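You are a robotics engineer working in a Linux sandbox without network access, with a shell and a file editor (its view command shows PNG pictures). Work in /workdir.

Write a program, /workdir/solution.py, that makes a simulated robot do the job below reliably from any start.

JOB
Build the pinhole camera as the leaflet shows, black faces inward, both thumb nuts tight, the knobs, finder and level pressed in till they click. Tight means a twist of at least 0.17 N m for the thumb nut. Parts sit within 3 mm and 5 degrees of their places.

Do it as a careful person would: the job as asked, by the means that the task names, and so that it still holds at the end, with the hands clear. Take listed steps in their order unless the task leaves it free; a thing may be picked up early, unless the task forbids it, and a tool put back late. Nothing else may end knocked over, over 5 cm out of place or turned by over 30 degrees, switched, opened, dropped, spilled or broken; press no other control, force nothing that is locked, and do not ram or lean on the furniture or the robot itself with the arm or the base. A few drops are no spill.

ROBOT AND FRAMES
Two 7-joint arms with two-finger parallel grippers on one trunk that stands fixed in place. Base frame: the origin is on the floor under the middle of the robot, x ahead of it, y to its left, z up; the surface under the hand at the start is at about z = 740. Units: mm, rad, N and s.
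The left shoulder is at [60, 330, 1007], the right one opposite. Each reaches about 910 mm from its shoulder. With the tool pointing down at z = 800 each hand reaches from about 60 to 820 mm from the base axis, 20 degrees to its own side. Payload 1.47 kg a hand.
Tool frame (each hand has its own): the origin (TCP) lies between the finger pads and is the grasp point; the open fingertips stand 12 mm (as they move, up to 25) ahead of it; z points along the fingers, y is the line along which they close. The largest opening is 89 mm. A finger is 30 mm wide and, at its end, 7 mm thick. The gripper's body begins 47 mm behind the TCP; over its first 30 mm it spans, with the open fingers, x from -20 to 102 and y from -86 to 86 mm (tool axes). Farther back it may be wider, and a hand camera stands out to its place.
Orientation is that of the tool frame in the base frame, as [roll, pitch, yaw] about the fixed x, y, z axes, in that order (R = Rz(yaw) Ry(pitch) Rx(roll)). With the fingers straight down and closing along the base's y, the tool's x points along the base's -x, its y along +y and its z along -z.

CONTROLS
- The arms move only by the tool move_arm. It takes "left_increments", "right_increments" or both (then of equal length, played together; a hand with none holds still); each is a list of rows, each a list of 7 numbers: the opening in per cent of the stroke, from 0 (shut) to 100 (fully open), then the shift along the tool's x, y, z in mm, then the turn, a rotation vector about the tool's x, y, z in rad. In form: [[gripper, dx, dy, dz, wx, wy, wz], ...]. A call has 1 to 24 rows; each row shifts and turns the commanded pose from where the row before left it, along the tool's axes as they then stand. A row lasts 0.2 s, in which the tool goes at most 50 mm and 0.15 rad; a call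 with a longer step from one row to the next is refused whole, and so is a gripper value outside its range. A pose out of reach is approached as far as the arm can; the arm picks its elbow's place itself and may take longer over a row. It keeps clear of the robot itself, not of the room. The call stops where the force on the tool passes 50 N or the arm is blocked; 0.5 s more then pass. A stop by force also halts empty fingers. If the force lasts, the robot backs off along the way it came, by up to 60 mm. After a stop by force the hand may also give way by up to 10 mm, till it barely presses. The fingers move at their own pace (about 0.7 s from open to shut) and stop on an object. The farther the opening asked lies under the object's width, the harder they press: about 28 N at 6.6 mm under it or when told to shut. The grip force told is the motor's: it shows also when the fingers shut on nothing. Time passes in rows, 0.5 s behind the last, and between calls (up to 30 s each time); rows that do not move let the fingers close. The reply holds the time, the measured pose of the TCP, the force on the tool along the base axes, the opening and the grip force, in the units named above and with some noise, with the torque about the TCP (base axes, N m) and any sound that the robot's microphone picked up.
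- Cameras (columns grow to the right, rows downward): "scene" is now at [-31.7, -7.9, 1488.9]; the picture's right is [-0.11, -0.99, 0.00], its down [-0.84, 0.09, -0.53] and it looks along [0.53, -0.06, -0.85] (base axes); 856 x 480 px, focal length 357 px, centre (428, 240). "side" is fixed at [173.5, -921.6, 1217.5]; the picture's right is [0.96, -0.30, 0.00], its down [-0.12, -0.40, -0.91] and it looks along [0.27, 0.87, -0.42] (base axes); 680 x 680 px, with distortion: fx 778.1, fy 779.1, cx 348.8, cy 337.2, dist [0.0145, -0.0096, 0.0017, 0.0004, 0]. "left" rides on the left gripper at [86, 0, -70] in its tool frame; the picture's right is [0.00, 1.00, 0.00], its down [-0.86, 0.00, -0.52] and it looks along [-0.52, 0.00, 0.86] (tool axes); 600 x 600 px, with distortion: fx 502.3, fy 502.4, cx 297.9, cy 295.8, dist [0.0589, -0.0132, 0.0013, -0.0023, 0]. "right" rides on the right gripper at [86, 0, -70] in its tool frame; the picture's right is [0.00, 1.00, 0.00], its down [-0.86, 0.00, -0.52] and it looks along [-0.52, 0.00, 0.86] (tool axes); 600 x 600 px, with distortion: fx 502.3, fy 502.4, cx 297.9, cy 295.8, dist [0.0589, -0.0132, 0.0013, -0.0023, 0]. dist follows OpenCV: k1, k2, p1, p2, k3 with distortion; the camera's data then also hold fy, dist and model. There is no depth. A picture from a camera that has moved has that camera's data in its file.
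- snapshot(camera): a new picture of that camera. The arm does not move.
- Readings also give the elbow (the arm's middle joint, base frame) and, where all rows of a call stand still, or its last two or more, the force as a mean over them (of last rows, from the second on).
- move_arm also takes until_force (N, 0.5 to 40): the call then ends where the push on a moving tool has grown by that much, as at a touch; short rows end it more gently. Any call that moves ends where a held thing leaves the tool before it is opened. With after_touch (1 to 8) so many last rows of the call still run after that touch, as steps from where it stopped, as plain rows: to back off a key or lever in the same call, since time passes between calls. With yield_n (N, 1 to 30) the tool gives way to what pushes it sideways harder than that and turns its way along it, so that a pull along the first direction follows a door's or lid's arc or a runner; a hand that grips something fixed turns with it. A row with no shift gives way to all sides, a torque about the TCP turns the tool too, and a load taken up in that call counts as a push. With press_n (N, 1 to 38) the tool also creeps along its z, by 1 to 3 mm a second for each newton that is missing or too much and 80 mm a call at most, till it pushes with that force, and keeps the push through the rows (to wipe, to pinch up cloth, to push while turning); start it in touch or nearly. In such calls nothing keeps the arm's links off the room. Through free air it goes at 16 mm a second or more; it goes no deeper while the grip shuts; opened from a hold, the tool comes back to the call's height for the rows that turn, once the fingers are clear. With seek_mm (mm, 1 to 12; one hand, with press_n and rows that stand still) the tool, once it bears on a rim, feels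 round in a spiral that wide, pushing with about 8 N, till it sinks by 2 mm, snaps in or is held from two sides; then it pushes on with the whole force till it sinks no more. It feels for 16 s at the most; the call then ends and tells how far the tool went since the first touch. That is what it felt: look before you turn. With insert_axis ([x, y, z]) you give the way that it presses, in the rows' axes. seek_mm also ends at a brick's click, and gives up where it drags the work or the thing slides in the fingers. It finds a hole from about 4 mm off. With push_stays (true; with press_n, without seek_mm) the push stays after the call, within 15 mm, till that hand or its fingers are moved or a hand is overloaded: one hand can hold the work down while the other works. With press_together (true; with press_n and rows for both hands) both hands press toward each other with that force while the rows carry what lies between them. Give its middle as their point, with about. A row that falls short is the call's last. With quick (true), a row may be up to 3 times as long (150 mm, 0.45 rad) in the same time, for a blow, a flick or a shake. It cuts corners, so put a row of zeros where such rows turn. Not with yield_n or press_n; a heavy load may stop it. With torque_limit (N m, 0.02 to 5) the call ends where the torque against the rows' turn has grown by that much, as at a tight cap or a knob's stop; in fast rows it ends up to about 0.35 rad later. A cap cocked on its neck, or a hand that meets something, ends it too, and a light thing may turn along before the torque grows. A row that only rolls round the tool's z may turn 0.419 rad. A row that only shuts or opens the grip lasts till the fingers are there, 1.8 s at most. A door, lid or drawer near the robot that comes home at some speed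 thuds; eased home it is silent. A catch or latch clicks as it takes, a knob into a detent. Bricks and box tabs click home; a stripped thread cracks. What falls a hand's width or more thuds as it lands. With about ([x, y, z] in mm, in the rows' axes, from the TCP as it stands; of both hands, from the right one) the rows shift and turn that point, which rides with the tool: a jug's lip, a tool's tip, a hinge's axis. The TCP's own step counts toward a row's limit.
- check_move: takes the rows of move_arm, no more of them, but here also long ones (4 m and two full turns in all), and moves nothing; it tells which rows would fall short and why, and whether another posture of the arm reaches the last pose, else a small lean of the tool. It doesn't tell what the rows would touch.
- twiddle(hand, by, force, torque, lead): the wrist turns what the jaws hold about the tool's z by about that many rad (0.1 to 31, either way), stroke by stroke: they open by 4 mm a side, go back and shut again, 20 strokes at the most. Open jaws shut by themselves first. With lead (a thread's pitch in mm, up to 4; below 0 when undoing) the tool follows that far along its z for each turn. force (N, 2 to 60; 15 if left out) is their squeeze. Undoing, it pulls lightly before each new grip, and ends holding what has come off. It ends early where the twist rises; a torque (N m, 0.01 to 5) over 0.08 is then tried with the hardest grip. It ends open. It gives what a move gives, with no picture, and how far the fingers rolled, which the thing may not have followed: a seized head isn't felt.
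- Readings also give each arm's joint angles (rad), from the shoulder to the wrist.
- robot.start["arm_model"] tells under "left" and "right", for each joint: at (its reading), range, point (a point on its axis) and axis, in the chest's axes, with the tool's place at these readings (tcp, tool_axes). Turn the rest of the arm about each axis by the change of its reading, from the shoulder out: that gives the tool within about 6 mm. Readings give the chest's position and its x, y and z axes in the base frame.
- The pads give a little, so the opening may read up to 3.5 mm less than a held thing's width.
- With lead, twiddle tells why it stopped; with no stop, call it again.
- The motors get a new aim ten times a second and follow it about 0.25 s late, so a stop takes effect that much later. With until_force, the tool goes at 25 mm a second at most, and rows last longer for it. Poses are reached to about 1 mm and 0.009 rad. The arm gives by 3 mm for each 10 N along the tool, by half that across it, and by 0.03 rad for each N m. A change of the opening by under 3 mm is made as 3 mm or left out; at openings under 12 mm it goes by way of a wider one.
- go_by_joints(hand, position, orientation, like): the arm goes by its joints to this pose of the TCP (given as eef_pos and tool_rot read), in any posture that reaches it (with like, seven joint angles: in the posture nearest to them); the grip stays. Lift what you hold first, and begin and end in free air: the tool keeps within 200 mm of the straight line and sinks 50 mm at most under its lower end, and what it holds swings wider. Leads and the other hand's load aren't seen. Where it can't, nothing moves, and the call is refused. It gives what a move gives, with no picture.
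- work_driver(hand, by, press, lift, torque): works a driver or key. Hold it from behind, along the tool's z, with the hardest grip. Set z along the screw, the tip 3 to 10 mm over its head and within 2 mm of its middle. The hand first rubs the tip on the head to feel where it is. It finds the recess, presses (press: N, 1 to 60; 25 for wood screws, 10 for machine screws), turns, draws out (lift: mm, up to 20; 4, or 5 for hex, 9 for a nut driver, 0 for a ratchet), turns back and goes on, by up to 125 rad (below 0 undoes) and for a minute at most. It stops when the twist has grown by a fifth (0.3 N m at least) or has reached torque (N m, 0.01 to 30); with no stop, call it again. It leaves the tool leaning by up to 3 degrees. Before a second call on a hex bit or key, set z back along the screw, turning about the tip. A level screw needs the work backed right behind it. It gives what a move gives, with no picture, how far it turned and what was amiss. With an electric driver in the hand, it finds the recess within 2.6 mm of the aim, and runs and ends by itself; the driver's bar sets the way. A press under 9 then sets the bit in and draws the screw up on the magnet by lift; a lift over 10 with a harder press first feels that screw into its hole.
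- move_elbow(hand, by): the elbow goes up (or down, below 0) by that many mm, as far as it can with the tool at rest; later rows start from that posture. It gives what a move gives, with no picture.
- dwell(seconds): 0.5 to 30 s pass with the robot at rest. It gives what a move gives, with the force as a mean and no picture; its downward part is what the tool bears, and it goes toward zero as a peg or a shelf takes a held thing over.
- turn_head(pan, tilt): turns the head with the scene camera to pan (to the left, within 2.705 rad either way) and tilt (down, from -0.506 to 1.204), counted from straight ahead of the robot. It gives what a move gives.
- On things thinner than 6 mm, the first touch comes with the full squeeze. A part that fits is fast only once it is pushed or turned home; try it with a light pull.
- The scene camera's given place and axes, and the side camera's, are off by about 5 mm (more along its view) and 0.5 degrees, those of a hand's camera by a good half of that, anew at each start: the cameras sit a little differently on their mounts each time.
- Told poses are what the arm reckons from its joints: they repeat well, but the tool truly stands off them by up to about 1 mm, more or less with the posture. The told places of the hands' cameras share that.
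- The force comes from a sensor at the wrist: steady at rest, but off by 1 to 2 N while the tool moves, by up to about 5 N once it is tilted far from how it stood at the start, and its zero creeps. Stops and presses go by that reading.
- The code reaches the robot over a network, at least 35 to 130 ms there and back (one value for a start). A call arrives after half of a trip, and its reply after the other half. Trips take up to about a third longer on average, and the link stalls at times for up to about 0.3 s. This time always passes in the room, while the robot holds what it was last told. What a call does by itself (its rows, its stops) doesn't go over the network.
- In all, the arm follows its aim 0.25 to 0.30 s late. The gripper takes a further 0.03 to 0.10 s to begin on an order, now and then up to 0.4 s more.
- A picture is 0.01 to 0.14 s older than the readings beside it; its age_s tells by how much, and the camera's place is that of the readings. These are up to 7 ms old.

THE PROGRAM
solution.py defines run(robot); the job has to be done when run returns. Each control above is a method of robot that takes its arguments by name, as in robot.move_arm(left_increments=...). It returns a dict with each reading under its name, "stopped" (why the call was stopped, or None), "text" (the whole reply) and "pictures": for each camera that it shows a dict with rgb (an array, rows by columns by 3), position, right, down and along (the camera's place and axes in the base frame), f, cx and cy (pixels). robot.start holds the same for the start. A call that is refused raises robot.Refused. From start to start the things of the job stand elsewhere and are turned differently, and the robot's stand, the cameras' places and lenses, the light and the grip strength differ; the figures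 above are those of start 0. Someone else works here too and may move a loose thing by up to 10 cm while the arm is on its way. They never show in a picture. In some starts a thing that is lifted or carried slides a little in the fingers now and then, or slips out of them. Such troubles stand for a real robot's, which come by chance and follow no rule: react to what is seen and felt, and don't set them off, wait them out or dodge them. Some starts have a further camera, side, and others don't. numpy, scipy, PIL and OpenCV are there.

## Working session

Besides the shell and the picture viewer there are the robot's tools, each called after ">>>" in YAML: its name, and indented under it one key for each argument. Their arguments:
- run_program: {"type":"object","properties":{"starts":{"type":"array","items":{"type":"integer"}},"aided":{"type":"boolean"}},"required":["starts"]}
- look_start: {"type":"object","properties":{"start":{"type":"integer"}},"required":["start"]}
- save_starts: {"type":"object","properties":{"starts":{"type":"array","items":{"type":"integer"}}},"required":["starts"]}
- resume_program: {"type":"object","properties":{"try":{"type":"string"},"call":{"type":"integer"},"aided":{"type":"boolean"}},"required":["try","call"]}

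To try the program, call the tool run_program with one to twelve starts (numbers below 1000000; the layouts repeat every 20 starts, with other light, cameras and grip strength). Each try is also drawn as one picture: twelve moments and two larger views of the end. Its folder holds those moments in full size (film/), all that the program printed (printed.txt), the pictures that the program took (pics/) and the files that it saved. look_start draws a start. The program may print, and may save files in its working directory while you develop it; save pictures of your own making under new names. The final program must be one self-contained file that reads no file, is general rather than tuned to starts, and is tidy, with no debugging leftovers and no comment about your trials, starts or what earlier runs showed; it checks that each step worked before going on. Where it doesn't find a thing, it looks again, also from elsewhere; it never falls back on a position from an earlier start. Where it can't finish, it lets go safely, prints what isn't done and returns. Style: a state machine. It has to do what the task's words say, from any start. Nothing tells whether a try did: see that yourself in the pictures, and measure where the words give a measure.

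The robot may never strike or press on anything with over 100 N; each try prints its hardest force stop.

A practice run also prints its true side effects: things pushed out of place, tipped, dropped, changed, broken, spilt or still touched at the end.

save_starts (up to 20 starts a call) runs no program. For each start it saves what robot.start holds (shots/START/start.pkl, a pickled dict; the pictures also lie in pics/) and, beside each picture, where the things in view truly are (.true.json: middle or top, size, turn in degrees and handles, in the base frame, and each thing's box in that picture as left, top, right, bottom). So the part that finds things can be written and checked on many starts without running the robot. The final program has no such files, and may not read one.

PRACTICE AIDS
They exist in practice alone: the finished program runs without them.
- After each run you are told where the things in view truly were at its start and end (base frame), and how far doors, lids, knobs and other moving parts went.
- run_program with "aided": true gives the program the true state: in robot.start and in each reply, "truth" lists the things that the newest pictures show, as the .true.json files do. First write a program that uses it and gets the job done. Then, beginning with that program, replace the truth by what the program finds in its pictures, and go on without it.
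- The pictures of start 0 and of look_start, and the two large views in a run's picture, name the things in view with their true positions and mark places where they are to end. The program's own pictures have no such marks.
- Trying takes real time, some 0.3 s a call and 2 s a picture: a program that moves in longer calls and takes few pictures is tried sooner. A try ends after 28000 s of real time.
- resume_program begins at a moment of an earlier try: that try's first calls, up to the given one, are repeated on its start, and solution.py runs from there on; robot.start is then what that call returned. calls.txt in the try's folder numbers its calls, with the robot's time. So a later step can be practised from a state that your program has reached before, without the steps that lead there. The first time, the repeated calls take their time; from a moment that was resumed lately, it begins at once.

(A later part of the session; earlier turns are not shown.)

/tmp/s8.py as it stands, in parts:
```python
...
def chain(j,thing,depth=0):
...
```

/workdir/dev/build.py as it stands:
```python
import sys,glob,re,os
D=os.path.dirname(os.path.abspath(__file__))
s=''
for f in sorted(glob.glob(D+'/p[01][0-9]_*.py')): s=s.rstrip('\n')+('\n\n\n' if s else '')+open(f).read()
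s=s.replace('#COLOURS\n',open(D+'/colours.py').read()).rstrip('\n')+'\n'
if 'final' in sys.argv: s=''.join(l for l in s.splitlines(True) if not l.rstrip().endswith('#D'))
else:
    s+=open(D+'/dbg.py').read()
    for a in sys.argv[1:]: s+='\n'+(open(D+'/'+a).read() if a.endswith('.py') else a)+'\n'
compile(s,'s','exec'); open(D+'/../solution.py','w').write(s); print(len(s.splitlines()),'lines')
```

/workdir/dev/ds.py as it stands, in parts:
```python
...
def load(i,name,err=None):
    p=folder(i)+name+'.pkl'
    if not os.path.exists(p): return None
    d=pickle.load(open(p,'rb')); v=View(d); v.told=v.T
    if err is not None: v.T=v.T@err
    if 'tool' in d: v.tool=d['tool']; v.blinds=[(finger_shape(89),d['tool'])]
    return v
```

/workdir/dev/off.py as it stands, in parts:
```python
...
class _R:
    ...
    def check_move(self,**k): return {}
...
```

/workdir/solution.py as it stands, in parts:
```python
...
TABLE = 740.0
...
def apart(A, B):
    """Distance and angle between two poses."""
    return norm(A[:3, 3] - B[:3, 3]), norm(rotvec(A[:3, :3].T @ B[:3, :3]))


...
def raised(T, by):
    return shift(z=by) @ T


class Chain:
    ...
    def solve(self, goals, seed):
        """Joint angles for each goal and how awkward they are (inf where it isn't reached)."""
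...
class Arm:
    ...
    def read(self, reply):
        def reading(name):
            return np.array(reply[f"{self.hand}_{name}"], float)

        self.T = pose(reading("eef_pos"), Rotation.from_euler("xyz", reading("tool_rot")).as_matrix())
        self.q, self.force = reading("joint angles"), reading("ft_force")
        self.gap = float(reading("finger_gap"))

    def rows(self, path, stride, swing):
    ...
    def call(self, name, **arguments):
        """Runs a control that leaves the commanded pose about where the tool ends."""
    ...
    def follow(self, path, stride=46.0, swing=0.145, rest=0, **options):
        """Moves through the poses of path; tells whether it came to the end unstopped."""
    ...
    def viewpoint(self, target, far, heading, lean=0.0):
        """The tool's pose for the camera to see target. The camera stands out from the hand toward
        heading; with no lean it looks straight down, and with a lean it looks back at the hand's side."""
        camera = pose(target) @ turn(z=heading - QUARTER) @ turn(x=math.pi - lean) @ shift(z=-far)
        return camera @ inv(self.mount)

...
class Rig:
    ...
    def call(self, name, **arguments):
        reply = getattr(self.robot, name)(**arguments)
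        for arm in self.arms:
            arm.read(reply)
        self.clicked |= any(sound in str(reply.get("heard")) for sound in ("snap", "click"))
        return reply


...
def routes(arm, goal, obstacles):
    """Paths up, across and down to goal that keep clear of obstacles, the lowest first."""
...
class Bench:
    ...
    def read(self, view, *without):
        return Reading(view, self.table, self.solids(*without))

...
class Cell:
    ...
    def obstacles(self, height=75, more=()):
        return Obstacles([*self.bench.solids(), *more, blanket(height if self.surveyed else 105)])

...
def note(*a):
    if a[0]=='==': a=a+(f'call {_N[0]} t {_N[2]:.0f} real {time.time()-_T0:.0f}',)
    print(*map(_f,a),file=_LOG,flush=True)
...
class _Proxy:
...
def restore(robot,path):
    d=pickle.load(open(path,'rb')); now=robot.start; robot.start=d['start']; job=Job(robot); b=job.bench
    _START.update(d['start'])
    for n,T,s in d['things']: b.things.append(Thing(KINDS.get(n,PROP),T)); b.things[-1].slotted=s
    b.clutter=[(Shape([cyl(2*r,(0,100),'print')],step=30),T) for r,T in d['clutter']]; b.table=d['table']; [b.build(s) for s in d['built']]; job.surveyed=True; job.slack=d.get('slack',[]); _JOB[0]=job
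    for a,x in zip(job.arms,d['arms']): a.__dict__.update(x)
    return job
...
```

```bash
cd /workdir/dev; cat p03_parts.py
```

```text
# ---------------------------------------------------------------- the kit
# A part's frame is that of the finished camera: x to the right as seen from the front, y to the
# back, z up from the part's seat.

DECK, WALL, POST = 14.0, 70.0, 101.0
LID = DECK + WALL + 8.0
QUARTER = math.pi / 2
BOTH = (-1, 1)


def hole(x, y, z, diameter, axis=2, paint="black"):
    return (np.array([x, y, z], float), diameter, axis, paint)


def base_shape():
    solids = [box(179.1, 79.0, (0, DECK), "walnut"), box(139.4, 43.2, (DECK, DECK + 0.1), "black"),
              box(60.2, (-39.8, -39.5), (2, DECK - 2), "white")]
    pins = ((80, 13, 9.5, 3.4), (80, -13, 9.5, 3.4), (53, 0, 10, 3), (31, -15.2, 14, 2.5),
            (31, 2, 14, 2.5), (31, 16, 30, 2.6))
    for k in BOTH:
        solids += [cyl(d, (DECK, DECK + h), "brass", (k * x, y)) for x, y, h, d in pins]
        solids.append(cyl(5.5, (DECK, POST - 0.5), "steel", (k * 80, 0)))
    return Shape(solids)


def tray_shape():
    solids = [box(249.9, 209.8, (0, 18), "pine")] + [box((k * 62, k * 70), (40, 95), (18, 28), "pine") for k in BOTH]
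    solids += [cyl(2.6, (18, 36), "brass", (x, -75)) for x in (35, 95)]
    return Shape(solids, [hole(x, -10, 18, d) for x, d in ((-95, 6), (-35, 6), (30, 9.4), (95, 6))], step=4)


def block_shape():
    solids = [box((-10, 5), 65.8, (0, WALL), "walnut"), box((5, 10), 43, (0, WALL), "walnut"),
              box((10, 10.1), 42, (2, WALL - 1), "black")]
    solids += [box((5, 10), (k * 28.5, k * 32.9), (0, WALL), "walnut") for k in BOTH]
    holes = [hole(0, 0, WALL, 7), hole(0, 0, 0, 7)] + [hole(0, k * 13, 0, 6) for k in BOTH]
    return Shape(solids, holes, step=2.0)


def panel_shape(front):
    """A side panel, lined with black on its +y face; the front one has rails on both faces."""
    solids = [box(148.6, 5.8, (0, 69.7), "pine"), box(138, (2.9, 3.0), (2, 68.7), "black")]
    if not front:
        return Shape(solids, [hole(0, y, 35, 17, 1, "red") for y in (-2.9, 3.0)], step=2.0)
    for k, (way, paint) in itertools.product(BOTH, ((-1, "brass"), (1, "black"))):
        solids += [box((k * 15.5, k * 18.9), (way * 2.9, way * 7), (0, 66), paint),
                   box((k * 12, k * 18.9), (way * 7, way * 9), (0, 66), paint)]
    return Shape(solids, [hole(0, y, 35, 17.8, 1, "steel") for y in (-2.9, 3.0)], step=2.0)


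def top_shape():
    holes = [hole(k * 80, 0, z, 7) for k in BOTH for z in (0, 8)]
    holes += [hole(k * 53, 0, z, 5.3) for k in BOTH for z in (0, 8)] + [hole(27.5, 0, 8, 5.3)]
    corners = [(4.55 * a, 4.55 * b, 8) for a, b in ((-1, -1), (1, -1), (1, 1), (-1, 1))]
    return Shape([box(180, 55.8, (0, 8), "walnut"), box(139, 43, (-0.05, 0), "black")], holes,
                 list(zip(corners, corners[1:] + corners[:1])), step=2.0)


def finder_shape():
    solids = [box(27.6, 18, (0, 4.5), "green"), box(27.6, 18, (23, 25.6), "green"),
              box(7.6, 7.6, (-5.3, 0), "steel")]
    solids += [box((k * 9.4, k * 13.8), 18, (4.5, 23), "green") for k in BOTH]
    return Shape(solids, step=1.2)


def tube(layers, bore):
    """Coaxial cylinders (diameter, top, paint), one on the other, with a bore through them."""
    bottoms = [0] + [top for _, top, _ in layers]
    return Shape([cyl(d, (z, top), paint) for z, (d, top, paint) in zip(bottoms, layers)],
                 [hole(0, 0, 0, bore), hole(0, 0, bottoms[-1], bore)], step=1.5)


class Jaw:
    """A way to pinch a part along one of its axes, over width, on faces that are rectangles
    (u0, u1, v0, v1), with the fingers aimed at one of the points aims (u, v). u and v are the other
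    two axes in their order; frame has them for its x and z."""

    def __init__(self, axis, width, faces, aims, cost=0.0):
        self.axis, self.width, self.faces, self.aims, self.cost = axis, width, faces, aims, cost
        u, v = np.delete(np.eye(3), axis, 0)
        self.frame = pose(UP * width / 2 * (axis == 2), np.column_stack([u, cross(v, u), v]))


class Kind:
    """A sort of thing.

    tints: the paints that show where it is. rests: how it can lie, as turns from upright; the
    first few (usual) are the likely ones, and stands are those in which it may be put down.
    spin: its likeness under turns about z (1, 2 or 0 for round). entry: heights over its seat
    where it meets something to go on or into; hosts names such parts. fall: how far over its
    seat it may be let go.
    """

    def __init__(self, name, shape, tints, rests=((0, 0, 0),), spin=1, ends_alike=False,
                 jaws=(), entry=(), fall=0.0, usual=1, stands=((0, 0, 0),), hosts=()):
        self.name, self.shape, self.spin, self.jaws = name, shape, spin, jaws
        self.tints = [PAINT[t] for t in tints.split()]
        self.rests, self.usual = [rot(r) for r in rests], usual
        self.stands, self.hosts = [rot(r) for r in stands], hosts
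        self.ends_alike, self.entry, self.fall = ends_alike, entry, fall

    def likenesses(self):
        """The poses in which it looks as it does at rest."""
        count = self.spin or 24
        spins = [turn(z=2 * math.pi * i / count) for i in range(count)]
        if self.ends_alike:
            spins += [shift(z=self.shape.hi[2]) @ turn(y=math.pi) @ S for S in spins]
        return spins


UPRIGHT, OVER = (0, 0, 0), (math.pi, 0, 0)
BACK, FACE = (-QUARTER, 0, 0), (QUARTER, 0, 0)
LEFT, RIGHT = (0, -QUARTER, 0), (0, QUARTER, 0)


def grid(*ranges):
    return list(itertools.product(*ranges))


def rod_jaw(width, height):
    return Jaw(1, width, [(-1, 1, 0, height)], grid((-7, 0), (height, height - 9, height / 2)))


def slab_jaws(axis, thickness, width, height):
    """Across a slab's faces at its top, or across its narrow sides."""
    aims = [(0, height), (0, height - 10), (0, height / 2), (0, 12)]
    return (Jaw(axis, thickness, [(-width / 2, width / 2, 0, height)], aims[:2]),
            Jaw(1 - axis, width, [(-thickness / 2, thickness / 2, 0, height)], aims, 1.5))


RAILS = Jaw(0, 37.8, [(-9, -3, 0, 66), (3, 9, 0, 66)], grid((-15, -14, 14, 15), (44, 54)), 1.0)
KINDS = {kind.name: kind for kind in (
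    Kind("rack", Shape([box(279.7, 209.7, (0, 22), "pine"), cyl(3, (22, 40), "brass", (95, -75))], step=4), "pine"),
    Kind("tray", tray_shape(), "pine"),
    Kind("leaflet", Shape([box(423.8, (0, 2), (0, 303), "print")], step=8), "white", [(-math.radians(30), 0, 0)]),
    Kind("base", base_shape(), "walnut black"),
    Kind("roller", Shape([cyl(10.5, (0, 64), "steel")], [hole(0, 0, z, d, paint=paint) for z in (0, 64)
                                                        for d, paint in ((10.5, "white"), (4.7, "black"))], step=1.5), "white", (UPRIGHT, RIGHT), 0, True,
         [rod_jaw(10.5, 64)], (30,), 6),
    Kind("baffle", Shape([box(7.9, 28.8, (0, 68.5), "black")], step=1.5), "black",
         (UPRIGHT, RIGHT, BACK), 2, False, slab_jaws(0, 8, 29, 68.5), (14,), 6),
    Kind("film roll", tube([(24.7, 1.5, "black"), (24.4, 23.5, "red"), (24.4, 41.5, "white"),
                            (24.4, 63.5, "red"), (24.7, 65, "steel")], 6.3),
         "red", (UPRIGHT, RIGHT), 0, True, [rod_jaw(25, 65)], (10,), 3),
    Kind("spool", tube([(25, 1.3, "white"), (12, 63.5, "white"), (25, 64.8, "white")], 6),
         "white", (UPRIGHT, RIGHT), 0, True,
         [Jaw(1, 25, [(-1, 1, 52, 65)], [(0, 65)]), Jaw(1, 12, [(-1, 1, 2, 63)], [(0, 36)], 1.0)],
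         (10,), 3),
    Kind("end block", block_shape(), "walnut", (UPRIGHT, LEFT, RIGHT, BACK, FACE), 1, False,
         (Jaw(1, 66, [(-10, 10, 0, 70)], [(0, 70), (0, 58), (0, 35), (0, 12)]),
          Jaw(0, 20, [(-21, 21, 0, 70)], [(0, 70), (0, 35), (-33, 35), (33, 35)], 1.0)),
         (POST - DECK, 9.5), 2),
    Kind("front panel", panel_shape(True), "pine black", (UPRIGHT, BACK, FACE), 1, False,
         (Jaw(1, 18, [(-19, -12, 0, 66), (12, 19, 0, 66)], [(0, 70)]), RAILS), (WALL,), 2, usual=3,
         hosts=("end block",)),
    Kind("window panel", panel_shape(False), "pine black", (UPRIGHT, BACK, FACE), 1, False,
         (Jaw(1, 6, [(-74, 74, 0, 70)], [(0, 70)]), Jaw(2, 70, [(-74, 74, -3, 3)], grid((-56, -44, 44, 56), (0,)), 1.5)),
         (WALL,), 2, stands=(), hosts=("end block",)),
    Kind("pinhole plate", Shape([box(29.9, 2.4, (0, 68.7), "brass")], step=1.5), "brass",
         (UPRIGHT, BACK), 2, False, slab_jaws(1, 2.5, 30, 68.7), (66,), 18, stands=(BACK,),
         hosts=("front panel",)),
    Kind("top plate", top_shape(), "walnut", (UPRIGHT, OVER), 1, False,
         [Jaw(1, 56, [(-90, 90, 0, 8)], grid((0, -25, 25, -50, 50), (8, 5)))], (POST - DECK - WALL,), 8),
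    Kind("thumb nut", Shape([cyl(25, (3.3, 14), "brass"), cyl(14, (0, 3.3), "brass")],
                            [hole(0, 0, 14, 7), hole(0, 0, 0, 7)], step=1.2), "brass",
         (UPRIGHT, (0, 0.85, 0), RIGHT, OVER), 0, False,
         [Jaw(1, 25, [(-1, 1, 3.3, 14)], grid((-4, -2, 0, 3, 6), (2, 5, 8, 11, 14)))],
         (POST - LID,), 0, stands=(UPRIGHT, RIGHT)),
    Kind("knob", Shape([cyl(24.4, (3, 15.8), "grey"), cyl(13.8, (0, 3), "grey"),
                        cyl(3.8, (-15, 0), "steel")], [hole(0, 0, 15.8, 23.1, paint="grey")], step=1.2), "grey",
         (RIGHT, OVER, (0, 1.05, 0)), 0, False,
         [Jaw(1, 24.4, [(-1, 1, 3, 15.8)], grid((-4, -2, 0, 3), (4, 7, 10, 13, 16))),
          Jaw(1, 4, [(-1, 1, -15, 0)], grid((-2, 0, 2), (-13, -11, -9, -7)))], (15,), 4, 3,
         stands=(RIGHT,), hosts=("top plate",)),
    Kind("level", Shape([cyl(18, (0, 12.7), "steel"), cyl(4, (-5, 0), "steel")],
                        [hole(0, 0, 13.5, d, paint="lime") for d in (15.3, 7.6)], step=1.2), "lime",
         (UPRIGHT, RIGHT, OVER, (0, 0.62, 0)), 0, False, [Jaw(1, 18, [(-1, 1, 0, 12.7)], grid((-4, -2, 0, 3, 6), (0, 3, 6, 9, 12, 14)))],
         (5,), 1, stands=(RIGHT,), hosts=("top plate",)),
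    Kind("finder", finder_shape(), "green", (BACK, UPRIGHT, RIGHT, OVER, (0, 0.487, 0)), 2, False,
         (Jaw(0, 28, [(-9, 9, 0, 25.7)], grid((-9, -6, -3, 0), (13, 17, 21, 25.7))),
          Jaw(1, 18, [(-13.5, 13.5, 0, 25.7)], grid((-8, -4, 0), (13, 19, 25.7)))), (5,), 2,
         stands=(BACK,), hosts=("top plate",)),
    Kind("shutter", Shape([box(29.6, 3.25, (0, 83.6), "blue"), box(29.6, 7.8, (83.6, 96), "blue")],
                          step=1.5), "blue", (UPRIGHT, BACK), 2, False,
         (Jaw(1, 8, [(-15, 15, 84, 96)], [(0, 96)]),
          Jaw(0, 30, [(-1.5, 1.5, 0, 84), (-4, 4, 84, 96)], [(0, 96), (0, 48)] + grid((-8, -7, 7, 8), (90, 96)), 1.5)),
         (66,), 6,
         stands=(BACK,), hosts=("front panel",)),
)}

PROP = Kind("prop", Shape([box(440, (0, 240), (0, 3), "print"), box(440, (100, 240), (3, 160), "print")], step=50), "")

# Where the kit's holders keep their parts, in the holder's frame.
SLOTS = {
    "rack": [("baffle", shift(x, -75, 4) @ turn(z=QUARTER)) for x in (-95, -15)]
    + [("spool", shift(95, -75, 22)), ("front panel", shift(-50, 5, 4)),
       ("window panel", shift(-50, 80, 4)), ("pinhole plate", shift(95, 5, 4)),
       ("shutter", shift(95, 80, 4))],
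    "tray": [("roller", shift(x, -75, 18)) for x in (35, 95)] + [("top plate", shift(0, 67.3, 28))],
}

# The leaflet's steps in their order: each part with its seat in the base's frame.
STEPS = (
    [("roller", shift(k * 31, 16, DECK)) for k in BOTH]
    + [("baffle", shift(k * 31, -6.6, DECK)) for k in BOTH]
    + [("film roll", shift(-53, 0, DECK)), ("spool", shift(53, 0, DECK)),
       ("end block", shift(-80, 0, DECK)), ("end block", shift(80, 0, DECK) @ turn(z=math.pi)),
       ("front panel", shift(0, -25, DECK)), ("window panel", shift(0, 25, DECK) @ turn(z=math.pi)),
       ("pinhole plate", shift(0, -20, DECK)), ("top plate", shift(0, 0, DECK + WALL))]
    + [("thumb nut", shift(k * 80, 0, LID)) for k in BOTH]
    + [("knob", shift(k * 53, 0, LID)) for k in BOTH]
    + [("level", shift(27.5, 0, LID)), ("finder", shift(0, 0, LID)), ("shutter", shift(0, -30, DECK))])
```

```bash
cd /workdir/dev; cat ls.sh lg.sh st.sh off.py; ls ../runs | tail -14; ./ls.sh 026_start63 14 170 'load|base \[|host|lead|loose' | head -90
```

```text
#!/bin/bash
# ls.sh run step [width]: log of one step, compact
awk -v s="$2" '/^CHECKPOINT/{on=($3==s)} on' /workdir/runs/$1/log.txt | grep -v '^== ' | grep -Ev "${4:-^$}" | sed 's/^STOPPED move_arm stopped in row.*changed by as much.*/stop/; s/^pic v0*\([0-9]*\).*/#\1/; s/^CHECKPOINT/CK/' | cut -c1-${3:-150} | tr '\n' '|'; echo
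#!/bin/bash
# lg.sh rundir [from-step]: compact log
awk -v s="${2:-0}" '/^CHECKPOINT/{on=($3>=s)} on||s==0||/TROUBLE|CRASH|Error/' /workdir/runs/$1/log.txt | grep -v '^== ' | sed 's/^STOPPED move_arm stopped in row.*changed by as much.*/stop/; s/^pic v0*\([0-9]*\).*/#\1/; s/^CHECKPOINT/\nCK/' | cut -c1-${3:-230} | tr '\n' '|' | sed 's/||/\n/g'; echo
#!/bin/bash
# per-step retries and verify supports
for r in "$@"; do echo -n "$r: "; awk '/^CHECKPOINT/{if(n!="")printf "%s%s r%d %s| ",n,s,r,v; n=substr($4,1,4); r=0; v=""; s=""} /^retry/{r++} /^plan.*STAGE/{s=s"S"} /^verify/{v=$(NF-1)} /^TROUBLE|^CRASH/{s=s"!"} END{printf "%s%s r%d %s\n",n,s,r,v}' /workdir/runs/$r/log.txt; done
# offline access to a checkpoint:  from off import *; job=ck('013_start3',2)
import os,sys
QUIET="-q" in sys.argv; sys.argv=[a for a in sys.argv if a!="-q"]; os.chdir('/tmp'); sys.path.insert(0,'/workdir/dev')
os.system('python /workdir/dev/build.py >/dev/null') if '-b' in sys.argv else None
exec(compile(open('/workdir/solution.py').read(),'/workdir/solution.py','exec'))
np.set_printoptions(precision=2,suppress=True,linewidth=160)
def note(*a): QUIET or print(*map(_f,a))
class _R:
    start=None; Refused=KeyError
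    def check_move(self,**k): return {}
def ck(run,step):
    j=restore(_R(),f'/workdir/runs/{run}/ck{step:02d}.pkl'); j.step=step; return j
def checkpoint(j): pass
024_start52
025_start5
026_start45
026_start53
026_start54
026_start55
026_start56
026_start57
026_start58
026_start59
026_start60
026_start61
026_start62
026_start63
CK step 14 knob call 463|stop|held down right 34.38 [2.1 3.4 -0.1] [-2.4 -3.5 10.2]|STOPPED twiddle the twist at the wrist rose to the torque asked for|TEXT {'right_still pressing with': 10, 'fingers rolled': 0.175, 'strokes': 2}|CK step 14 knob call 479|stop|held down left 34.38 [0.3 -0.9 1.9] [-1.5 6.5 9.8]|TEXT {'left_still pressing with': 10, 'fingers rolled': 7.994, 'strokes': 4}|TROUBLE tighten the thumb nut isn't tight yet|CK step 14 knob call 499|stop|held down left 34.38 [0.6 -0.6 2.1] [0.7 5.8 8.7]|STOPPED twiddle the twist at the wrist rose to the torque asked for|TEXT {'left_still pressing with': 10, 'fingers rolled': 1.484, 'strokes': 3}|CK step 14 knob call 513|leaning 0.60 0.62 (0.92 0.36)|inspect knob moved [-1.4 -0.1 0.0] 0.88 zz -1.00 merit 1.45 0.85 0.60 -0.76|#69|leaning 0.58 0.60 (0.38 0.17)|inspect knob moved [-1.4 0.1 0.1] 2.74 zz -1.00 merit 1.43 0.85 0.58 -0.85|#70|plan knob STAGE right 16.68 tip [-1.0 0.0 -5.3] tilts 29.99 60.00 gap 20 early 0.00|approach knob moved [0.3 0.2 -0.0] 5.74 zz -1.00 merit 1.55 0.93 0.62 -0.93|#71|gap 4.30 4 [0.7 -0.7 0.2]|#72|stop|lowered -1.27 [0.3 -1.1] [0.4 -0.8 0.5]|no route right [442.2 -390.6 1173.5]|no route right [454.1 -417.5 1173.5]|no route right [453.3 -363.3 1173.5]|inspect knob moved [0.1 0.8 -0.0] 1.34 zz -0.00 merit 1.66 0.88 0.78 -0.68|#73|plan knob STAGE left 10.71 tip [10.0 0.0 4.0] tilts 0.01 0.00 gap 40.40 early 0.00|approach knob moved [-0.2 0.1 -0.0] 0.69 zz -0.00 merit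 1.56 0.89 0.67 -0.75|#74|gap 23.80 24.40 [-0.3 0.7 -0.1]|#75|stop|lowered -0.36 [1.0 -0.8] [-0.4 0.7 0.1]|leaning 0.72 0.71 (0.76 0.00)|inspect knob moved [0.7 -0.5 -0.0] 0.69 zz -0.00 merit 1.53 0.81 0.72 -0.64|#76|plan knob STAGE left 10.71 tip [10.0 0.0 4.0] tilts 0.00 0.00 gap 40.40 early 0.00|approach knob moved [-0.2 -0.0 -0.0] 0.35 zz -0.00 merit 1.32 0.87 0.45 -0.79|#77|gap 23.80 24.40 [-0.5 1.0 -0.3]|#78|#79|SLID|#80|stop|lowered -2.09 [0.4 0.3] [-0.2 0.9 0.0]|leaning 0.53 0.59 (3.47 0.03)|told apart (14.72 -4.84)|inspect knob moved [2.2 0.1 -0.0] 1.02 zz -0.00 merit 1.40 0.86 0.53 -0.77|#81|leaning 0.58 0.63 (0.53 0.02)|inspect knob moved [2.3 -0.7 -0.1] 2.11 zz -0.00 merit 1.46 0.88 0.58 -0.83|#82|plan knob STAGE left 10.64 tip [10.0 0.0 4.0] tilts 0.07 0.00 gap 40.40 early 0.00|approach knob moved [-0.5 -0.1 -0.0] 1.49 zz -0.00 merit 1.32 0.88 0.45 -0.84|#83|gap 23.80 24.40 [-0.6 1.1 -0.3]|#84|#85|SLID|#86|stop|lowered -1.90 [0.6 0.4] [-0.3 0.7 0.3]|leaning 0.56 0.59 (1.84 0.02)|told apart (16.75 -4.80)|inspect knob moved [0.9 1.9 -0.0] 0.89 zz -0.00 merit 1.44 0.88 0.56 -0.78|#87|leaning 0.58 0.62 (0.25 0.02)|inspect knob moved [0.8 1.7 -0.1] 0.69 zz -0.00 merit 1.47 0.89 0.58 -0.85|#88|STOPPED move_arm stopped in row 3 (left hand): the arm was blocked (arm near the other arm); the commanded pose is now the measured one|SHORT left (439.57 2.05) stopped in row 3 (left hand): the arm was blocked (arm near the other arm); the commanded pose is now the measured one [-0.2 0.1 0.9 2.3 -0.2 0.8|STOPPED move_arm stopped in row 2 (left hand): the arm was blocked (arm near the other arm); the commanded pose is now the measured one|SHORT left (436.66 2.03) stopped in row 2 (left hand): the arm was blocked (arm near the other arm); the commanded pose is now the measured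 one [-0.2 0.1 0.9 2.3 -0.1 0.8|no route left [444.9 388.6 1177.1]|STOPPED move_arm stopped in row 3 (left hand): the arm was blocked (arm near the other arm); the commanded pose is now the measured one|SHORT left (404.58 2.69) stopped in row 3 (left hand): the arm was blocked (arm near the other arm); the commanded pose is now the measured one [-0.2 -0.0 0.9 2.3 -0.1 0.|STOPPED move_arm stopped in row 2 (left hand): the arm was blocked (arm near the other arm); the commanded pose is now the measured one|SHORT left (403.26 2.67) stopped in row 2 (left hand): the arm was blocked (arm near the other arm); the commanded pose is now the measured one [-0.2 -0.0 0.9 2.3 -0.1 0.|no route left [456.6 363.9 1177.1]|STOPPED move_arm stopped in row 2 (left hand): the arm was blocked (arm near the other arm); the commanded pose is now the measured one|SHORT left (439.19 1.20) stopped in row 2 (left hand): the arm was blocked (arm near the other arm); the commanded pose is now the measured one [-0.2 -0.0 0.9 2.3 -0.1 0.|STOPPED move_arm stopped in row 2 (left hand): the arm was blocked (arm near the other arm); the commanded pose is now the measured one|SHORT left (439.02 1.20) stopped in row 2 (left hand): the arm was blocked (arm near the other arm); the commanded pose is now the measured one [-0.2 -0.0 0.9 2.3 -0.1 0.|no route left [454.6 414.2 1177.1]|plan knob STAGE left 10.99 tip [10.0 0.0 4.0] tilts 0.15 0.00 gap 40.40 early 0.00|approach knob moved [-0.0 -0.5 -0.0] 0.42 zz -0.00 merit 1.56 0.88 0.68 -0.88|#89|gap 23.80 24.40 [-0.3 0.7 0.0]|no route left [376.8 -161.8 857.5]|TROUBLE carry no way to carry the knob|stop|lowered 0.10 [-0.3 0.8] [-0.5 0.6 0.1]|seek knob [439.9 80.1 752.2] -0.00 1.67 0.95 0.72|#90|leaning 0.74 0.75 (1.81 0.00)|inspect knob moved [-0.4 0.1 0.0] 0.90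 zz -0.00 merit 1.63 0.89 0.74 -1.00|#91|plan knob STAGE left 10.63 tip [10.0 0.0 4.0] tilts 0.03 0.00 gap 40.40 early 0.00|approach knob moved [-0.4 0.3 -0.0] 0.62 zz -0.00 merit 1.29 0.86 0.42 -0.85|#92|gap 23.80 24.40 [-0.6 0.9 -0.2]|#93|#94|SLID|#95|stop|lowered -1.90 [0.9 0.1] [-0.1 0.6 -0.4]|leaning 0.53 0.58 (2.36 0.03)|told apart (12.27 -4.63)|inspect knob moved [0.7 1.1 -0.0] 0.85 zz -0.00 merit 1.41 0.89 0.53 -0.80|#96|leaning 0.57 0.62 (0.45 0.02)|inspect knob moved [0.7 0.6 -0.1] 0.30 zz -0.00 merit 1.45 0.88 0.57 -0.89|#97|STOPPED move_arm stopped in row 3 (left hand): the arm was blocked (arm near the other arm); the commanded pose is now the measured one|SHORT left (448.03 2.09) stopped in row 3 (left hand): the arm was blocked (arm near the other arm); the commanded pose is now the measured one [-0.2 0.1 0.9 2.2 -0.2 0.8|STOPPED move_arm stopped in row 2 (left hand): the arm was blocked (arm near the other arm); the commanded pose is now the measured one|SHORT left (439.83 2.04) stopped in row 2 (left hand): the arm was blocked (arm near the other arm); the commanded pose is now the measured one [-0.2 0.1 0.9 2.3 -0.2 0.8|no route left [444.9 388.6 1177.1]|STOPPED move_arm stopped in row 2 (left hand): the arm was blocked (arm near the other arm); the commanded pose is now the measured one|SHORT left (412.99 2.74) stopped in row 2 (left hand): the arm was blocked (arm near the other arm); the commanded pose is now the measured one [-0.2 0.0 0.9 2.3 -0.1 0.8|STOPPED move_arm stopped in row 2 (left hand): the arm was blocked (arm near the other arm); the commanded pose is now the measured one|SHORT left (407.17 2.69) stopped in row 2 (left hand): the arm was blocked (arm near the other arm); the commanded pose is now the measured one [-0.2 0.0 0.9 2.3 -0.1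 0.8|no route left [456.6 363.9 1177.1]|STOPPED move_arm stopped in row 2 (left hand): the arm was blocked (arm near the other arm); the commanded pose is now the measured one|SHORT left (443.94 1.23) stopped in row 2 (left hand): the arm was blocked (arm near the other arm); the commanded pose is now the measured one [-0.2 0.0 0.9 2.3 -0.1 0.8|STOPPED move_arm stopped in row 1 (left hand): the arm was blocked (arm near the other arm); the commanded pose is now the measured one|SHORT left (444.23 1.23) stopped in row 1 (left hand): the arm was blocked (arm near the other arm); the commanded pose is now the measured one [-0.2 0.0 0.9 2.3 -0.1 0.8|no route left [454.6 414.2 1177.1]|plan knob  right 16.68 tip [0.6 0.0 8.4] tilts 45.10 45.00 gap 40.40 early 4.00|no route right [390.7 52.1 800.8]|plan knob  left 12.96 tip [3.8 0.0 8.5] tilts 30.10 60.00 gap 40.40 early 4.00|approach knob moved [-0.0 0.4 0.0] 0.64 zz -0.00 merit 1.61 0.90 0.71 -0.98|#98|gap 23.80 24.40 [-1.5 1.6 1.1]|no route left [512.9 0.4 903.5]|TROUBLE carry no way to carry the knob|stop|lowered -0.46 [0.1 -0.1] [-1.4 1.3 1.2]|seek knob [439.4 80.8 752.2] -0.00 1.70 0.92 0.77|#99|leaning 0.57 0.57 (0.94 0.01)|inspect knob moved [0.2 0.0 -0.0] 0.53 zz -0.00 merit 1.43 0.86 0.57 -0.85|#100|leaning 0.59 0.64 (0.57 0.06)|inspect knob moved [-0.2 -0.1 -0.1] 0.79 zz -0.00 merit 1.48 0.89 0.59 -0.88|#101|plan knob  right 14.26 tip [3.6 0.0 9.8] tilts 30.08 60.00 gap 40.40 early 4.00|no route right [401.9 56.8 808.9]|plan knob  right 16.20 tip [3.6 0.0 9.8] tilts 30.08 60.00 gap 40.40 early 4.00|no route right [401.9 56.8 808.9]|plan knob  right 18.52 tip [-2.6 0.0 5.6] tilts 46.99 45.00 gap 30.40 early 4.00|no route right [386.0 62.6 802.3]|TROUBLE make_plan no way to take the knob|leaning 0.54 0.57 (1.58 0.03)|inspect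 knob moved [-0.1 -0.2 -0.0] 0.06 zz -0.00 merit 1.36 0.81 0.54 -0.81|#102|leaning 0.61 0.64 (0.46 0.04)|inspect knob moved [-0.2 -0.5 -0.1] 0.08 zz -0.00 merit 1.46 0.85 0.61 -0.81|#103|plan knob  right 14.28 tip [3.6 0.0 9.8] tilts 30.13 60.00 gap 40.40 early 4.00|no route right [401.6 56.3 808.8]|plan knob  right 16.21 tip [3.6 0.0 9.8] tilts 30.13 60.00 gap 40.40 early 4.00|no route right [401.6 56.3 808.8]|TROUBLE make_plan no way to take the knob|leaning 0.57 0.59 (1.92 0.01)|inspect knob moved [0.4 0.1 0.1] 1.56 zz -0.00 merit 1.45 0.88 0.57 -0.84|#104|leaning 0.66 0.68 (0.25 0.01)|inspect knob moved [0.0 0.5 -0.1] 0.21 zz -0.00 merit 1.52 0.85 0.66 -0.83|#105|plan knob  right 14.27 tip [3.6 0.0 9.8] tilts 30.20 60.00 gap 40.40 early 4.00|no route right [401.5 56.9 808.7]|plan knob  right 16.21 tip [3.6 0.0 9.8] tilts 30.20 60.00 gap 40.40 early 4.00|no route right [401.5 56.9 808.7]|TROUBLE make_plan no way to take the knob|leaning 0.59 0.61 (2.10 0.03)|inspect knob moved [0.1 -0.0 0.2] 0.43 zz -0.00 merit 1.42 0.84 0.59 -0.87|#106|leaning 0.68 0.70 (0.21 0.01)|inspect knob moved [-0.1 -0.1 -0.1] 0.28 zz -0.01 merit 1.52 0.85 0.68 -0.84|#107|plan knob  right 14.32 tip [3.6 0.0 9.8] tilts 30.29 60.00 gap 40.40 early 4.00|no route right [401.5 56.6 808.6]|plan knob  right 16.25 tip [3.6 0.0 9.8] tilts 30.29 60.00 gap 40.40 early 4.00|no route right [401.5 56.6 808.6]|TROUBLE make_plan no way to take the knob|leaning 0.58 0.60 (2.58 0.02)|inspect knob moved [0.4 -0.1 0.3] 1.73 zz -0.00 merit 1.44 0.86 0.58 -0.80|#108|leaning 0.63 0.64 (0.10 0.04)|inspect knob moved [0.2 -0.1 -0.0] 0.70 zz -0.01 merit 1.51 0.88 0.63 -0.89|#109|plan knob  right 14.28 tip [3.6 0.0 9.8] tilts 30.34 60.00 gap 40.40 early 4.00|no route right [401.3 56.9 808.5]|plan knob  right 16.21 tip [3.6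 0.0 9.8] tilts 30.34 60.00 gap 40.40 early 4.00|no route right [401.3 56.9 808.5]|TROUBLE make_plan no way to take the knob|leaning 0.57 0.58 (2.34 0.02)|inspect knob moved [-0.2 -0.1 -0.0] 0.01 zz -0.01 merit 1.41 0.84 0.57 -0.76|#110|leaning 0.66 0.67 (0.20 0.00)|inspect knob moved [-0.4 -0.0 -0.0] 0.44 zz -0.01 merit 1.53 0.86 0.66 -0.79|#111|plan knob  right 14.35 tip [3.6 0.0 9.8] tilts 30.38 60.00 gap 40.40 early 4.00|no route right [401.1 56.6 808.4]|plan knob  right 16.29 tip [3.6 0.0 9.8] tilts 30.38 60.00 gap 40.40 early 4.00|no route right [401.1 56.6 808.4]|TROUBLE make_plan no way to take the knob|leaning 0.58 0.60 (2.31 0.05)|told apart (14.00 -4.85)|inspect knob moved [0.5 -0.4 0.3] 1.35 zz -0.00 merit 1.41 0.83 0.58 -0.86|#112|leaning 0.68 0.69 (0.08 0.04)|inspect knob moved [0.2 -0.1 0.0] 0.11 zz -0.01 merit 1.54 0.85 0.68 -0.79|#113|plan knob  right 14.37 tip [3.6 0.0 9.8] tilts 30.43 60.00 gap 40.40 early 4.00|no route right [401.2 56.5 808.4]|plan knob  right 16.31 tip [3.6 0.0 9.8] tilts 30.43 60.00 gap 40.40 early 4.00|no route right [401.2 56.5 808.4]|TROUBLE make_plan no way to take the knob|no route right [442.2 -390.6 1173.5]|no route right [454.1 -417.5 1173.5]|no route right [453.3 -363.3 1173.5]|
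```

```bash
cd /workdir/dev; cat dbg.py; cat /tmp/s8.py; cat ed.py
```

```text
# ---- development only
import pickle, time, os, traceback, re
_LOG=open('log.txt','a'); _N=[0,0,0.0]; _T0=time.time()
def _f(a):
    if isinstance(a,(float,np.floating)): return f'{a:.2f}'
    if isinstance(a,np.ndarray): return '['+' '.join(f'{x:.1f}' for x in a.ravel())+']'
    if isinstance(a,(list,tuple)): return '('+' '.join(map(_f,a))+')'
    return str(a)
def note(*a):
    if a[0]=='==': a=a+(f'call {_N[0]} t {_N[2]:.0f} real {time.time()-_T0:.0f}',)
    print(*map(_f,a),file=_LOG,flush=True)
def show(tag,view,items,thing=None):
    if thing is not None:
        ok=items; f=ok or _JOB[0].bench.doubt; items=[(f.kind.shape,f.T)]
        note(tag,thing.kind.name,'moved' if ok else 'NOT FOUND',f.middle-thing.middle,apart(f.T,thing.T)[1]*57.3,'zz',f.T[2,2],'merit',f.merit,f.purity,f.support,f.halo)
    _N[1]+=1
    d=dict({k:v for k,v in view.__dict__.items() if k not in('tones','ridges')},blinds=[],rgb=cv2.imencode('.webp',view.rgb[...,::-1],[cv2.IMWRITE_WEBP_QUALITY,95])[1])
    d['gap']=view.blinds[0][0].boxes[3,1,1]*2-17 if view.blinds else 0
    pickle.dump((d,[((sh.solids,sh.discs,sh.lines,sh.step),T) for sh,T in items]),open(f'v{_N[1]:03d}_{tag}.pkl','wb'))
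    note('pic',f'v{_N[1]:03d}_{tag}')
class _Proxy:
    def __init__(self,r): self.r=r; self.start=r.start; self.Refused=r.Refused
    def __getattr__(self,name):
        f=getattr(self.r,name)
        def g(**k):
            _N[0]+=1
            r=f(**k)
            if 'time' in r: _N[2]=r['time']
            if r.get('stopped'): note('STOPPED',name,r['stopped'])
            for key in r:
                if 'sound' in key or 'hear' in key: note('SOUND',key,r[key])
            x={k:r[k] for k in r if not re.search("eef_pos|tool_rot|ft_force|mean force|moment|finger_gap|gripper_force|joint|elbow|chest|head pan|^time|^text|^pictures|^stopped|heard|truth",k)}
            if x and name not in("snapshot","check_move") and (name!="move_arm" or "seek_mm" in k or "torque_limit" in k): note("TEXT",x)
            return r
        return g
VERBOSE=True
def checkpoint(job):
    if _N[0]==0 and RESUME: return
    b=job.bench; _JOB[0]=job
    d=dict(things=[(t.kind.name,t.T,t.slotted) for t in b.things],clutter=[(sh.hi[0],T) for sh,T in b.clutter],table=b.table,built=b.built,slack=job.slack,
        arms=[{k:v for k,v in a.__dict__.items() if k not in('rig','chain','load')} for a in job.arms],start=_START)
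    pickle.dump(d,open(f'ck{job.step:02d}.pkl','wb')); note('CHECKPOINT step',job.step,STEPS[job.step][0],'call',_N[0])
def restore(robot,path):
    d=pickle.load(open(path,'rb')); now=robot.start; robot.start=d['start']; job=Job(robot); b=job.bench
    _START.update(d['start'])
    for n,T,s in d['things']: b.things.append(Thing(KINDS.get(n,PROP),T)); b.things[-1].slotted=s
    b.clutter=[(Shape([cyl(2*r,(0,100),'print')],step=30),T) for r,T in d['clutter']]; b.table=d['table']; [b.build(s) for s in d['built']]; job.surveyed=True; job.slack=d.get('slack',[]); _JOB[0]=job
    for a,x in zip(job.arms,d['arms']): a.__dict__.update(x)
    return job
_START={}; _JOB=[None]
RESUME=None
FORCE=lambda job: False
def run(robot):
    robot=_Proxy(robot)
    try:
        if RESUME:
            job=restore(robot,RESUME); job.run(job.choose)
        else:
            _START.update({k:robot.start[k] for k in robot.start.keys() if k not in('pictures','truth')})
            _START['pictures']={h:{k:(np.zeros((2,2,3),np.uint8) if k=='rgb' else robot.start['pictures'][h][k]) for k in robot.start['pictures'][h].keys()} for h in HANDS}
            _JOB[0]=job=Job(robot); job.run(job.survey)
    except Exception:
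        note('CRASH',traceback.format_exc()); print('CRASH')
import sys; sys.path.insert(0,'/workdir/dev')
from off import *
import off
def chain(j,thing,depth=0):
    out=''; j.thing=thing; j.stagings=0; j.shunned=set(); j.within_reach=lambda p:True
    while True:
        t=time.time()
        try: j.make_plan()
        except Trouble: return out+' NOWAY(%.0fs)'%(time.time()-t)
        p=j.plan; hand=getattr(p,'then',None)
        out+=' %s%s%.1f/%d-%d'%('H' if hand else 'S'*j.staging,p.arm.hand[0],p.cost,tilts(p.pick.tool)*57.3+.5,tilts(p.place.tool)*57.3+.5)+('e%d'%p.place.early if p.place.early>1 else '')+('(%.0fs)'%(time.time()-t) if time.time()-t>6 else '')
        if hand: out+='>%.1f/%d-%d'%(hand.cost,tilts(hand.pick.tool)*57.3+.5,tilts(hand.place.tool)*57.3+.5)
        if not j.staging or hand: return out
        thing.T=p.place.part; thing.slotted=False; j.stagings+=1
if __name__=='__main__':
  for run in sys.argv[1:]:
    j=ck(run,0); b=j.bench; line=run
    for step in range(19):
        j.step=step; things=b.named(j.kind.name); seat=(b.base.T@STEPS[step][1])[:3,3]
        if things:
            th=min(things,key=lambda t:norm(t.middle-seat)); line+=' |'+j.kind.name[:4]+chain(j,th); b.things.remove(th)
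        else: line+=' |MISSING '+j.kind.name
        b.build(step)
    print(line,flush=True)
def sub(f,a,b,n=1):
    s=open(f).read(); assert s.count(a)>=1,(f,a); open(f,'w').write(s.replace(a,b) if n==0 else s.replace(a,b,n))
```

```bash
cd /workdir/runs/026_start63; ls | grep -v pkl; sed -n '545,560p' calls.txt | cut -c1-260; grep -n "no route right" log.txt | head -2; grep -n "^== " log.txt | sed -n '/call 5[2-6][0-9]/p' | head -20
```

```text
calls.txt
film
film.png
log.txt
pics
printed.txt
solution.py
545 1120.4 s check_move
546 1120.6 s check_move
547 1120.7 s check_move
548 1120.9 s check_move
549 1121.1 s check_move
550 1121.2 s check_move
551 1121.4 s check_move
552 1121.6 s check_move
553 1121.7 s check_move
554 1121.9 s check_move
555 1122.0 s check_move
556 1122.2 s check_move
557 1125.4 s move_arm
558 1125.6 s snapshot
559 1128.9 s check_move
560 1130.4 s check_move
548:no route right [442.2 -390.6 1173.5]
549:no route right [454.1 -417.5 1173.5]
532:== make_plan call 522 t 1083 real 2318
534:== approach call 523 t 1083 real 2345
537:== grip call 527 t 1097 real 2350
539:== carry call 532 t 1105 real 2359
544:== set_down call 535 t 1111 real 2371
547:== inspect call 540 t 1120 real 2382
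553:== make_plan call 558 t 1125 real 2404
555:== approach call 563 t 1134 real 2427
558:== grip call 567 t 1142 real 2433
```

```bash
cd /workdir/dev; python - <<'E'
import pickle,numpy as np
np.set_printoptions(precision=2,suppress=True,linewidth=160)
d=pickle.load(open('/workdir/runs/026_start63/ck14.pkl','rb'))
for h in ('left','right'):
    m=d['start']['arm_model'][h]
    print(h,{k:np.array(v).tolist() for k,v in m.items()})
for a in d['arms']: print(a['q'])
E
for r in 53 54 55 58 59 60 62 63; do echo "$r: $(awk '/^CHECKPOINT/{on=($3>=14&&$3<=17)} on' ../runs/026_start$r/log.txt | grep -E '^plan|^TROUBLE|^no route' | sed 's/tip \[[^]]*\] //; s/ gap.*//; s/^plan //; s/no route \(.\).*/nr\1/' | head -24 | tr '\n' '|')"; done
```

```text
left {'at': [0.65799, -0.37507, -0.28501, 2.24816, -0.10804, 1.25681, -2.71573], 'range': [[-3.05433, 3.05433], [-2.02458, 2.05949], [-3.05433, 3.05433], [-0.05236, 3.15905], [-3.05433, 3.05433], [-1.65806, 3.10669], [-3.05433, 3.05433]], 'point': [[60.0, 330.0, 0.0], [60.0, 330.0, 0.0], [-24.9, 395.6, 272.6], [21.2, 378.7, 291.1], [343.0, 242.0, 258.5], [343.0, 242.0, 258.5], [412.2, 210.6, 161.5]], 'axis': [[0.0, 0.0, -1.0], [0.6116, 0.7912, 0.0], [0.2898, -0.224, -0.9305], [0.3799, 0.9193, -0.103], [-0.8662, 0.3926, 0.3092], [0.4127, 0.9109, -0.0004], [0.0004, 0.0003, 1.0]], 'slides': [False, False, False, False, False, False, False], 'tcp': [412.1, 210.6, 11.7], 'tool_axes': [[-1.0, -0.0005, 0.0004], [-0.0005, 1.0, -0.0003], [-0.0004, -0.0003, -1.0]]}
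right {'at': [1.35926, -0.61087, -0.7669, 2.08392, -0.40998, 1.52856, -2.43264], 'range': [[-3.05433, 3.05433], [-2.02458, 2.05949], [-3.05433, 3.05433], [-0.05236, 3.15905], [-3.05433, 3.05433], [-1.65806, 3.10669], [-3.05433, 3.05433]], 'point': [[60.0, -330.0, 0.0], [60.0, -330.0, 0.0], [24.7, -494.3, 240.0], [66.8, -471.7, 261.7], [348.9, -270.3, 318.2], [348.9, -270.3, 318.2], [406.5, -220.8, 221.2]], 'axis': [[0.0, 0.0, 1.0], [-0.9777, 0.21, 0.0], [-0.1204, -0.5608, 0.8191], [-0.5847, 0.7069, 0.3981], [0.7581, 0.6508, -0.0423], [-0.6514, 0.7588, -0.0002], [0.0001, -0.0002, -1.0]], 'slides': [False, False, False, False, False, False, False], 'tcp': [406.5, -220.8, 71.4], 'tool_axes': [[-1.0, -0.0005, -0.0001], [-0.0005, 1.0, -0.0002], [0.0001, -0.0002, -1.0]]}
[0.21 0.58 0.18 1.49 0.48 1.34 1.03]
[ 0.38  0.02  0.17  2.22  0.    0.91 -0.23]
53: knob STAGE left 16.35 tilts 29.94 60.00|knob  left 9.89 tilts 59.95 30.00|TROUBLE grip the knob can't be lifted|knob  left 8.66 tilts 29.98 60.00|knob  right 8.10 tilts 60.06 30.00|level  right 2.83 tilts 0.02 0.00|finder  left 8.00 tilts 45.03 45.00|
54: knob  right 9.54 tilts 30.00 60.00|knob STAGE right 15.59 tilts 29.97 60.00|knob  right 9.04 tilts 30.00 60.00|TROUBLE inspect the level isn't where it was seen|TROUBLE inspect the level isn't where it was seen|level  right 2.98 tilts 0.03 0.00|finder STAGE right 13.28 tilts 30.00 30.00|finder  right 6.57 tilts 59.95 30.00|
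55: knob STAGE right 15.54 tilts 29.98 60.00|knob  right 9.12 tilts 30.01 60.00|knob  left 8.24 tilts 33.68 60.00|TROUBLE approach the knob isn't seen before the fingers|knob  left 8.75 tilts 30.03 60.00|level  right 3.08 tilts 0.04 0.00|finder  right 7.20 tilts 60.04 30.00|
58: knob STAGE right 19.01 tilts 31.01 60.00|nrr|knob STAGE right 22.45 tilts 15.76 15.00|knob STAGE right 17.88 tilts 30.01 60.00|nrr|TROUBLE carry no way to carry the knob|knob STAGE right 16.95 tilts 44.48 45.00|TROUBLE grip the grip missed|knob STAGE right 16.63 tilts 29.48 60.00|knob  right 10.19 tilts 45.09 45.00|knob  right 9.68 tilts 29.99 60.00|level  left 9.65 tilts 29.17 30.00|TROUBLE make_plan no way to take the finder|TROUBLE make_plan no way to take the finder|TROUBLE make_plan no way to take the finder|TROUBLE make_plan no way to take the finder|TROUBLE make_plan no way to take the finder|TROUBLE make_plan no way to take the finder|TROUBLE make_plan no way to take the finder|TROUBLE make_plan no way to take the finder|TROUBLE make_plan no way to take the finder|
59: knob STAGE right 16.41 tilts 29.99 60.00|TROUBLE approach the knob isn't seen before the fingers|TROUBLE inspect the knob isn't where it was seen|knob STAGE right 16.42 tilts 30.03 60.00|knob  left 8.61 tilts 30.02 60.00|knob  left 9.79 tilts 33.28 60.00|level  right 3.01 tilts 0.01 0.00|TROUBLE make_plan no way to take the finder|TROUBLE make_plan no way to take the finder|TROUBLE make_plan no way to take the finder|TROUBLE make_plan no way to take the finder|TROUBLE make_plan no way to take the finder|TROUBLE make_plan no way to take the finder|TROUBLE make_plan no way to take the finder|TROUBLE make_plan no way to take the finder|TROUBLE make_plan no way to take the finder|
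60: knob STAGE right 10.86 tilts 0.12 0.00|knob  right 8.22 tilts 60.06 30.00|knob STAGE left 10.91 tilts 0.06 0.00|knob  right 8.53 tilts 59.99 30.00|level  right 2.83 tilts 0.02 0.00|finder  right 8.01 tilts 45.06 45.00|
62: knob STAGE left 10.42 tilts 0.03 0.00|knob  left 8.30 tilts 59.99 30.00|TROUBLE grip the knob can't be lifted|knob  left 9.05 tilts 30.04 60.00|knob STAGE left 16.51 tilts 29.99 60.00|knob  right 8.61 tilts 29.94 60.00|level  right 3.07 tilts 0.04 0.00|finder  left 7.46 tilts 59.95 30.00|TROUBLE grip the part has slipped out of the fingers|finder  right 6.64 tilts 60.00 30.00|
63: TROUBLE tighten the thumb nut isn't tight yet|knob STAGE right 16.68 tilts 29.99 60.00|nrr|nrr|nrr|knob STAGE left 10.71 tilts 0.01 0.00|knob STAGE left 10.71 tilts 0.00 0.00|knob STAGE left 10.64 tilts 0.07 0.00|nrl|nrl|nrl|knob STAGE left 10.99 tilts 0.15 0.00|nrl|TROUBLE carry no way to carry the knob|knob STAGE left 10.63 tilts 0.03 0.00|nrl|nrl|nrl|knob  right 16.68 tilts 45.10 45.00|nrr|knob  left 12.96 tilts 30.10 60.00|nrl|TROUBLE carry no way to carry the knob|knob  right 14.26 tilts 30.08 60.00|
```

```bash
cd /workdir/dev; cat > /tmp/probe1.py <<'E'
def run(robot):
    robot=_Proxy(robot); now=robot.start
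    j=restore(robot,'/workdir/runs/026_start63/ck14.pkl')
    for a in j.arms: a.read(now); a.aim=a.T; a.grip=60.; a.parked=False; note(a.hand,a.T[:3,3],a.T[:3,2]*10,a.q*10, now[a.hand+'_elbow'])
    arm=j.arms[1]
    goal=arm.viewpoint((480, arm.side * 390, TABLE), 540, 0)
    note('solve',arm.chain.solve([goal],arm.q)[0]*10,arm.chain.solve([goal],arm.q)[1],arm.chain.solve([goal],arm.chain.at)[0]*10)
    n=0
    for path in itertools.islice(routes(arm,goal,j.obstacles()),0,9,4):
        r=robot.check_move(right_increments=arm.rows(path,1e3,2.0)); note(len(path),r['text'][:700]); n+=1
    note('paths',n)
    r=robot.check_move(right_increments=arm.rows([raised(arm.aim,150)],1e3,2.0)); note(r['text'][:500])
    arm.follow([raised(arm.aim,150)],rest=1); note(arm.T[:3,3],arm.q*10)
    like=arm.chain.solve([goal],arm.chain.at)[0][0]
    try:
        r=arm.call('go_by_joints',hand=arm.hand,position=goal[:3,3].tolist(),orientation=Rotation.from_matrix(goal[:3,:3]).as_euler('xyz').tolist(),like=like.tolist())
        note(r['text'][:900]); note(arm.T[:3,3],arm.q*10,apart(arm.T,goal))
    except robot.Refused as e: note('refused',e)
E
python build.py "$(cat /tmp/probe1.py)"; tail -3 ../solution.py
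```

```text
2718 lines
        r=arm.call('go_by_joints',hand=arm.hand,position=goal[:3,3].tolist(),orientation=Rotation.from_matrix(goal[:3,:3]).as_euler('xyz').tolist(),like=like.tolist())
        note(r['text'][:900]); note(arm.T[:3,3],arm.q*10,apart(arm.T,goal))
    except robot.Refused as e: note('refused',e)
```

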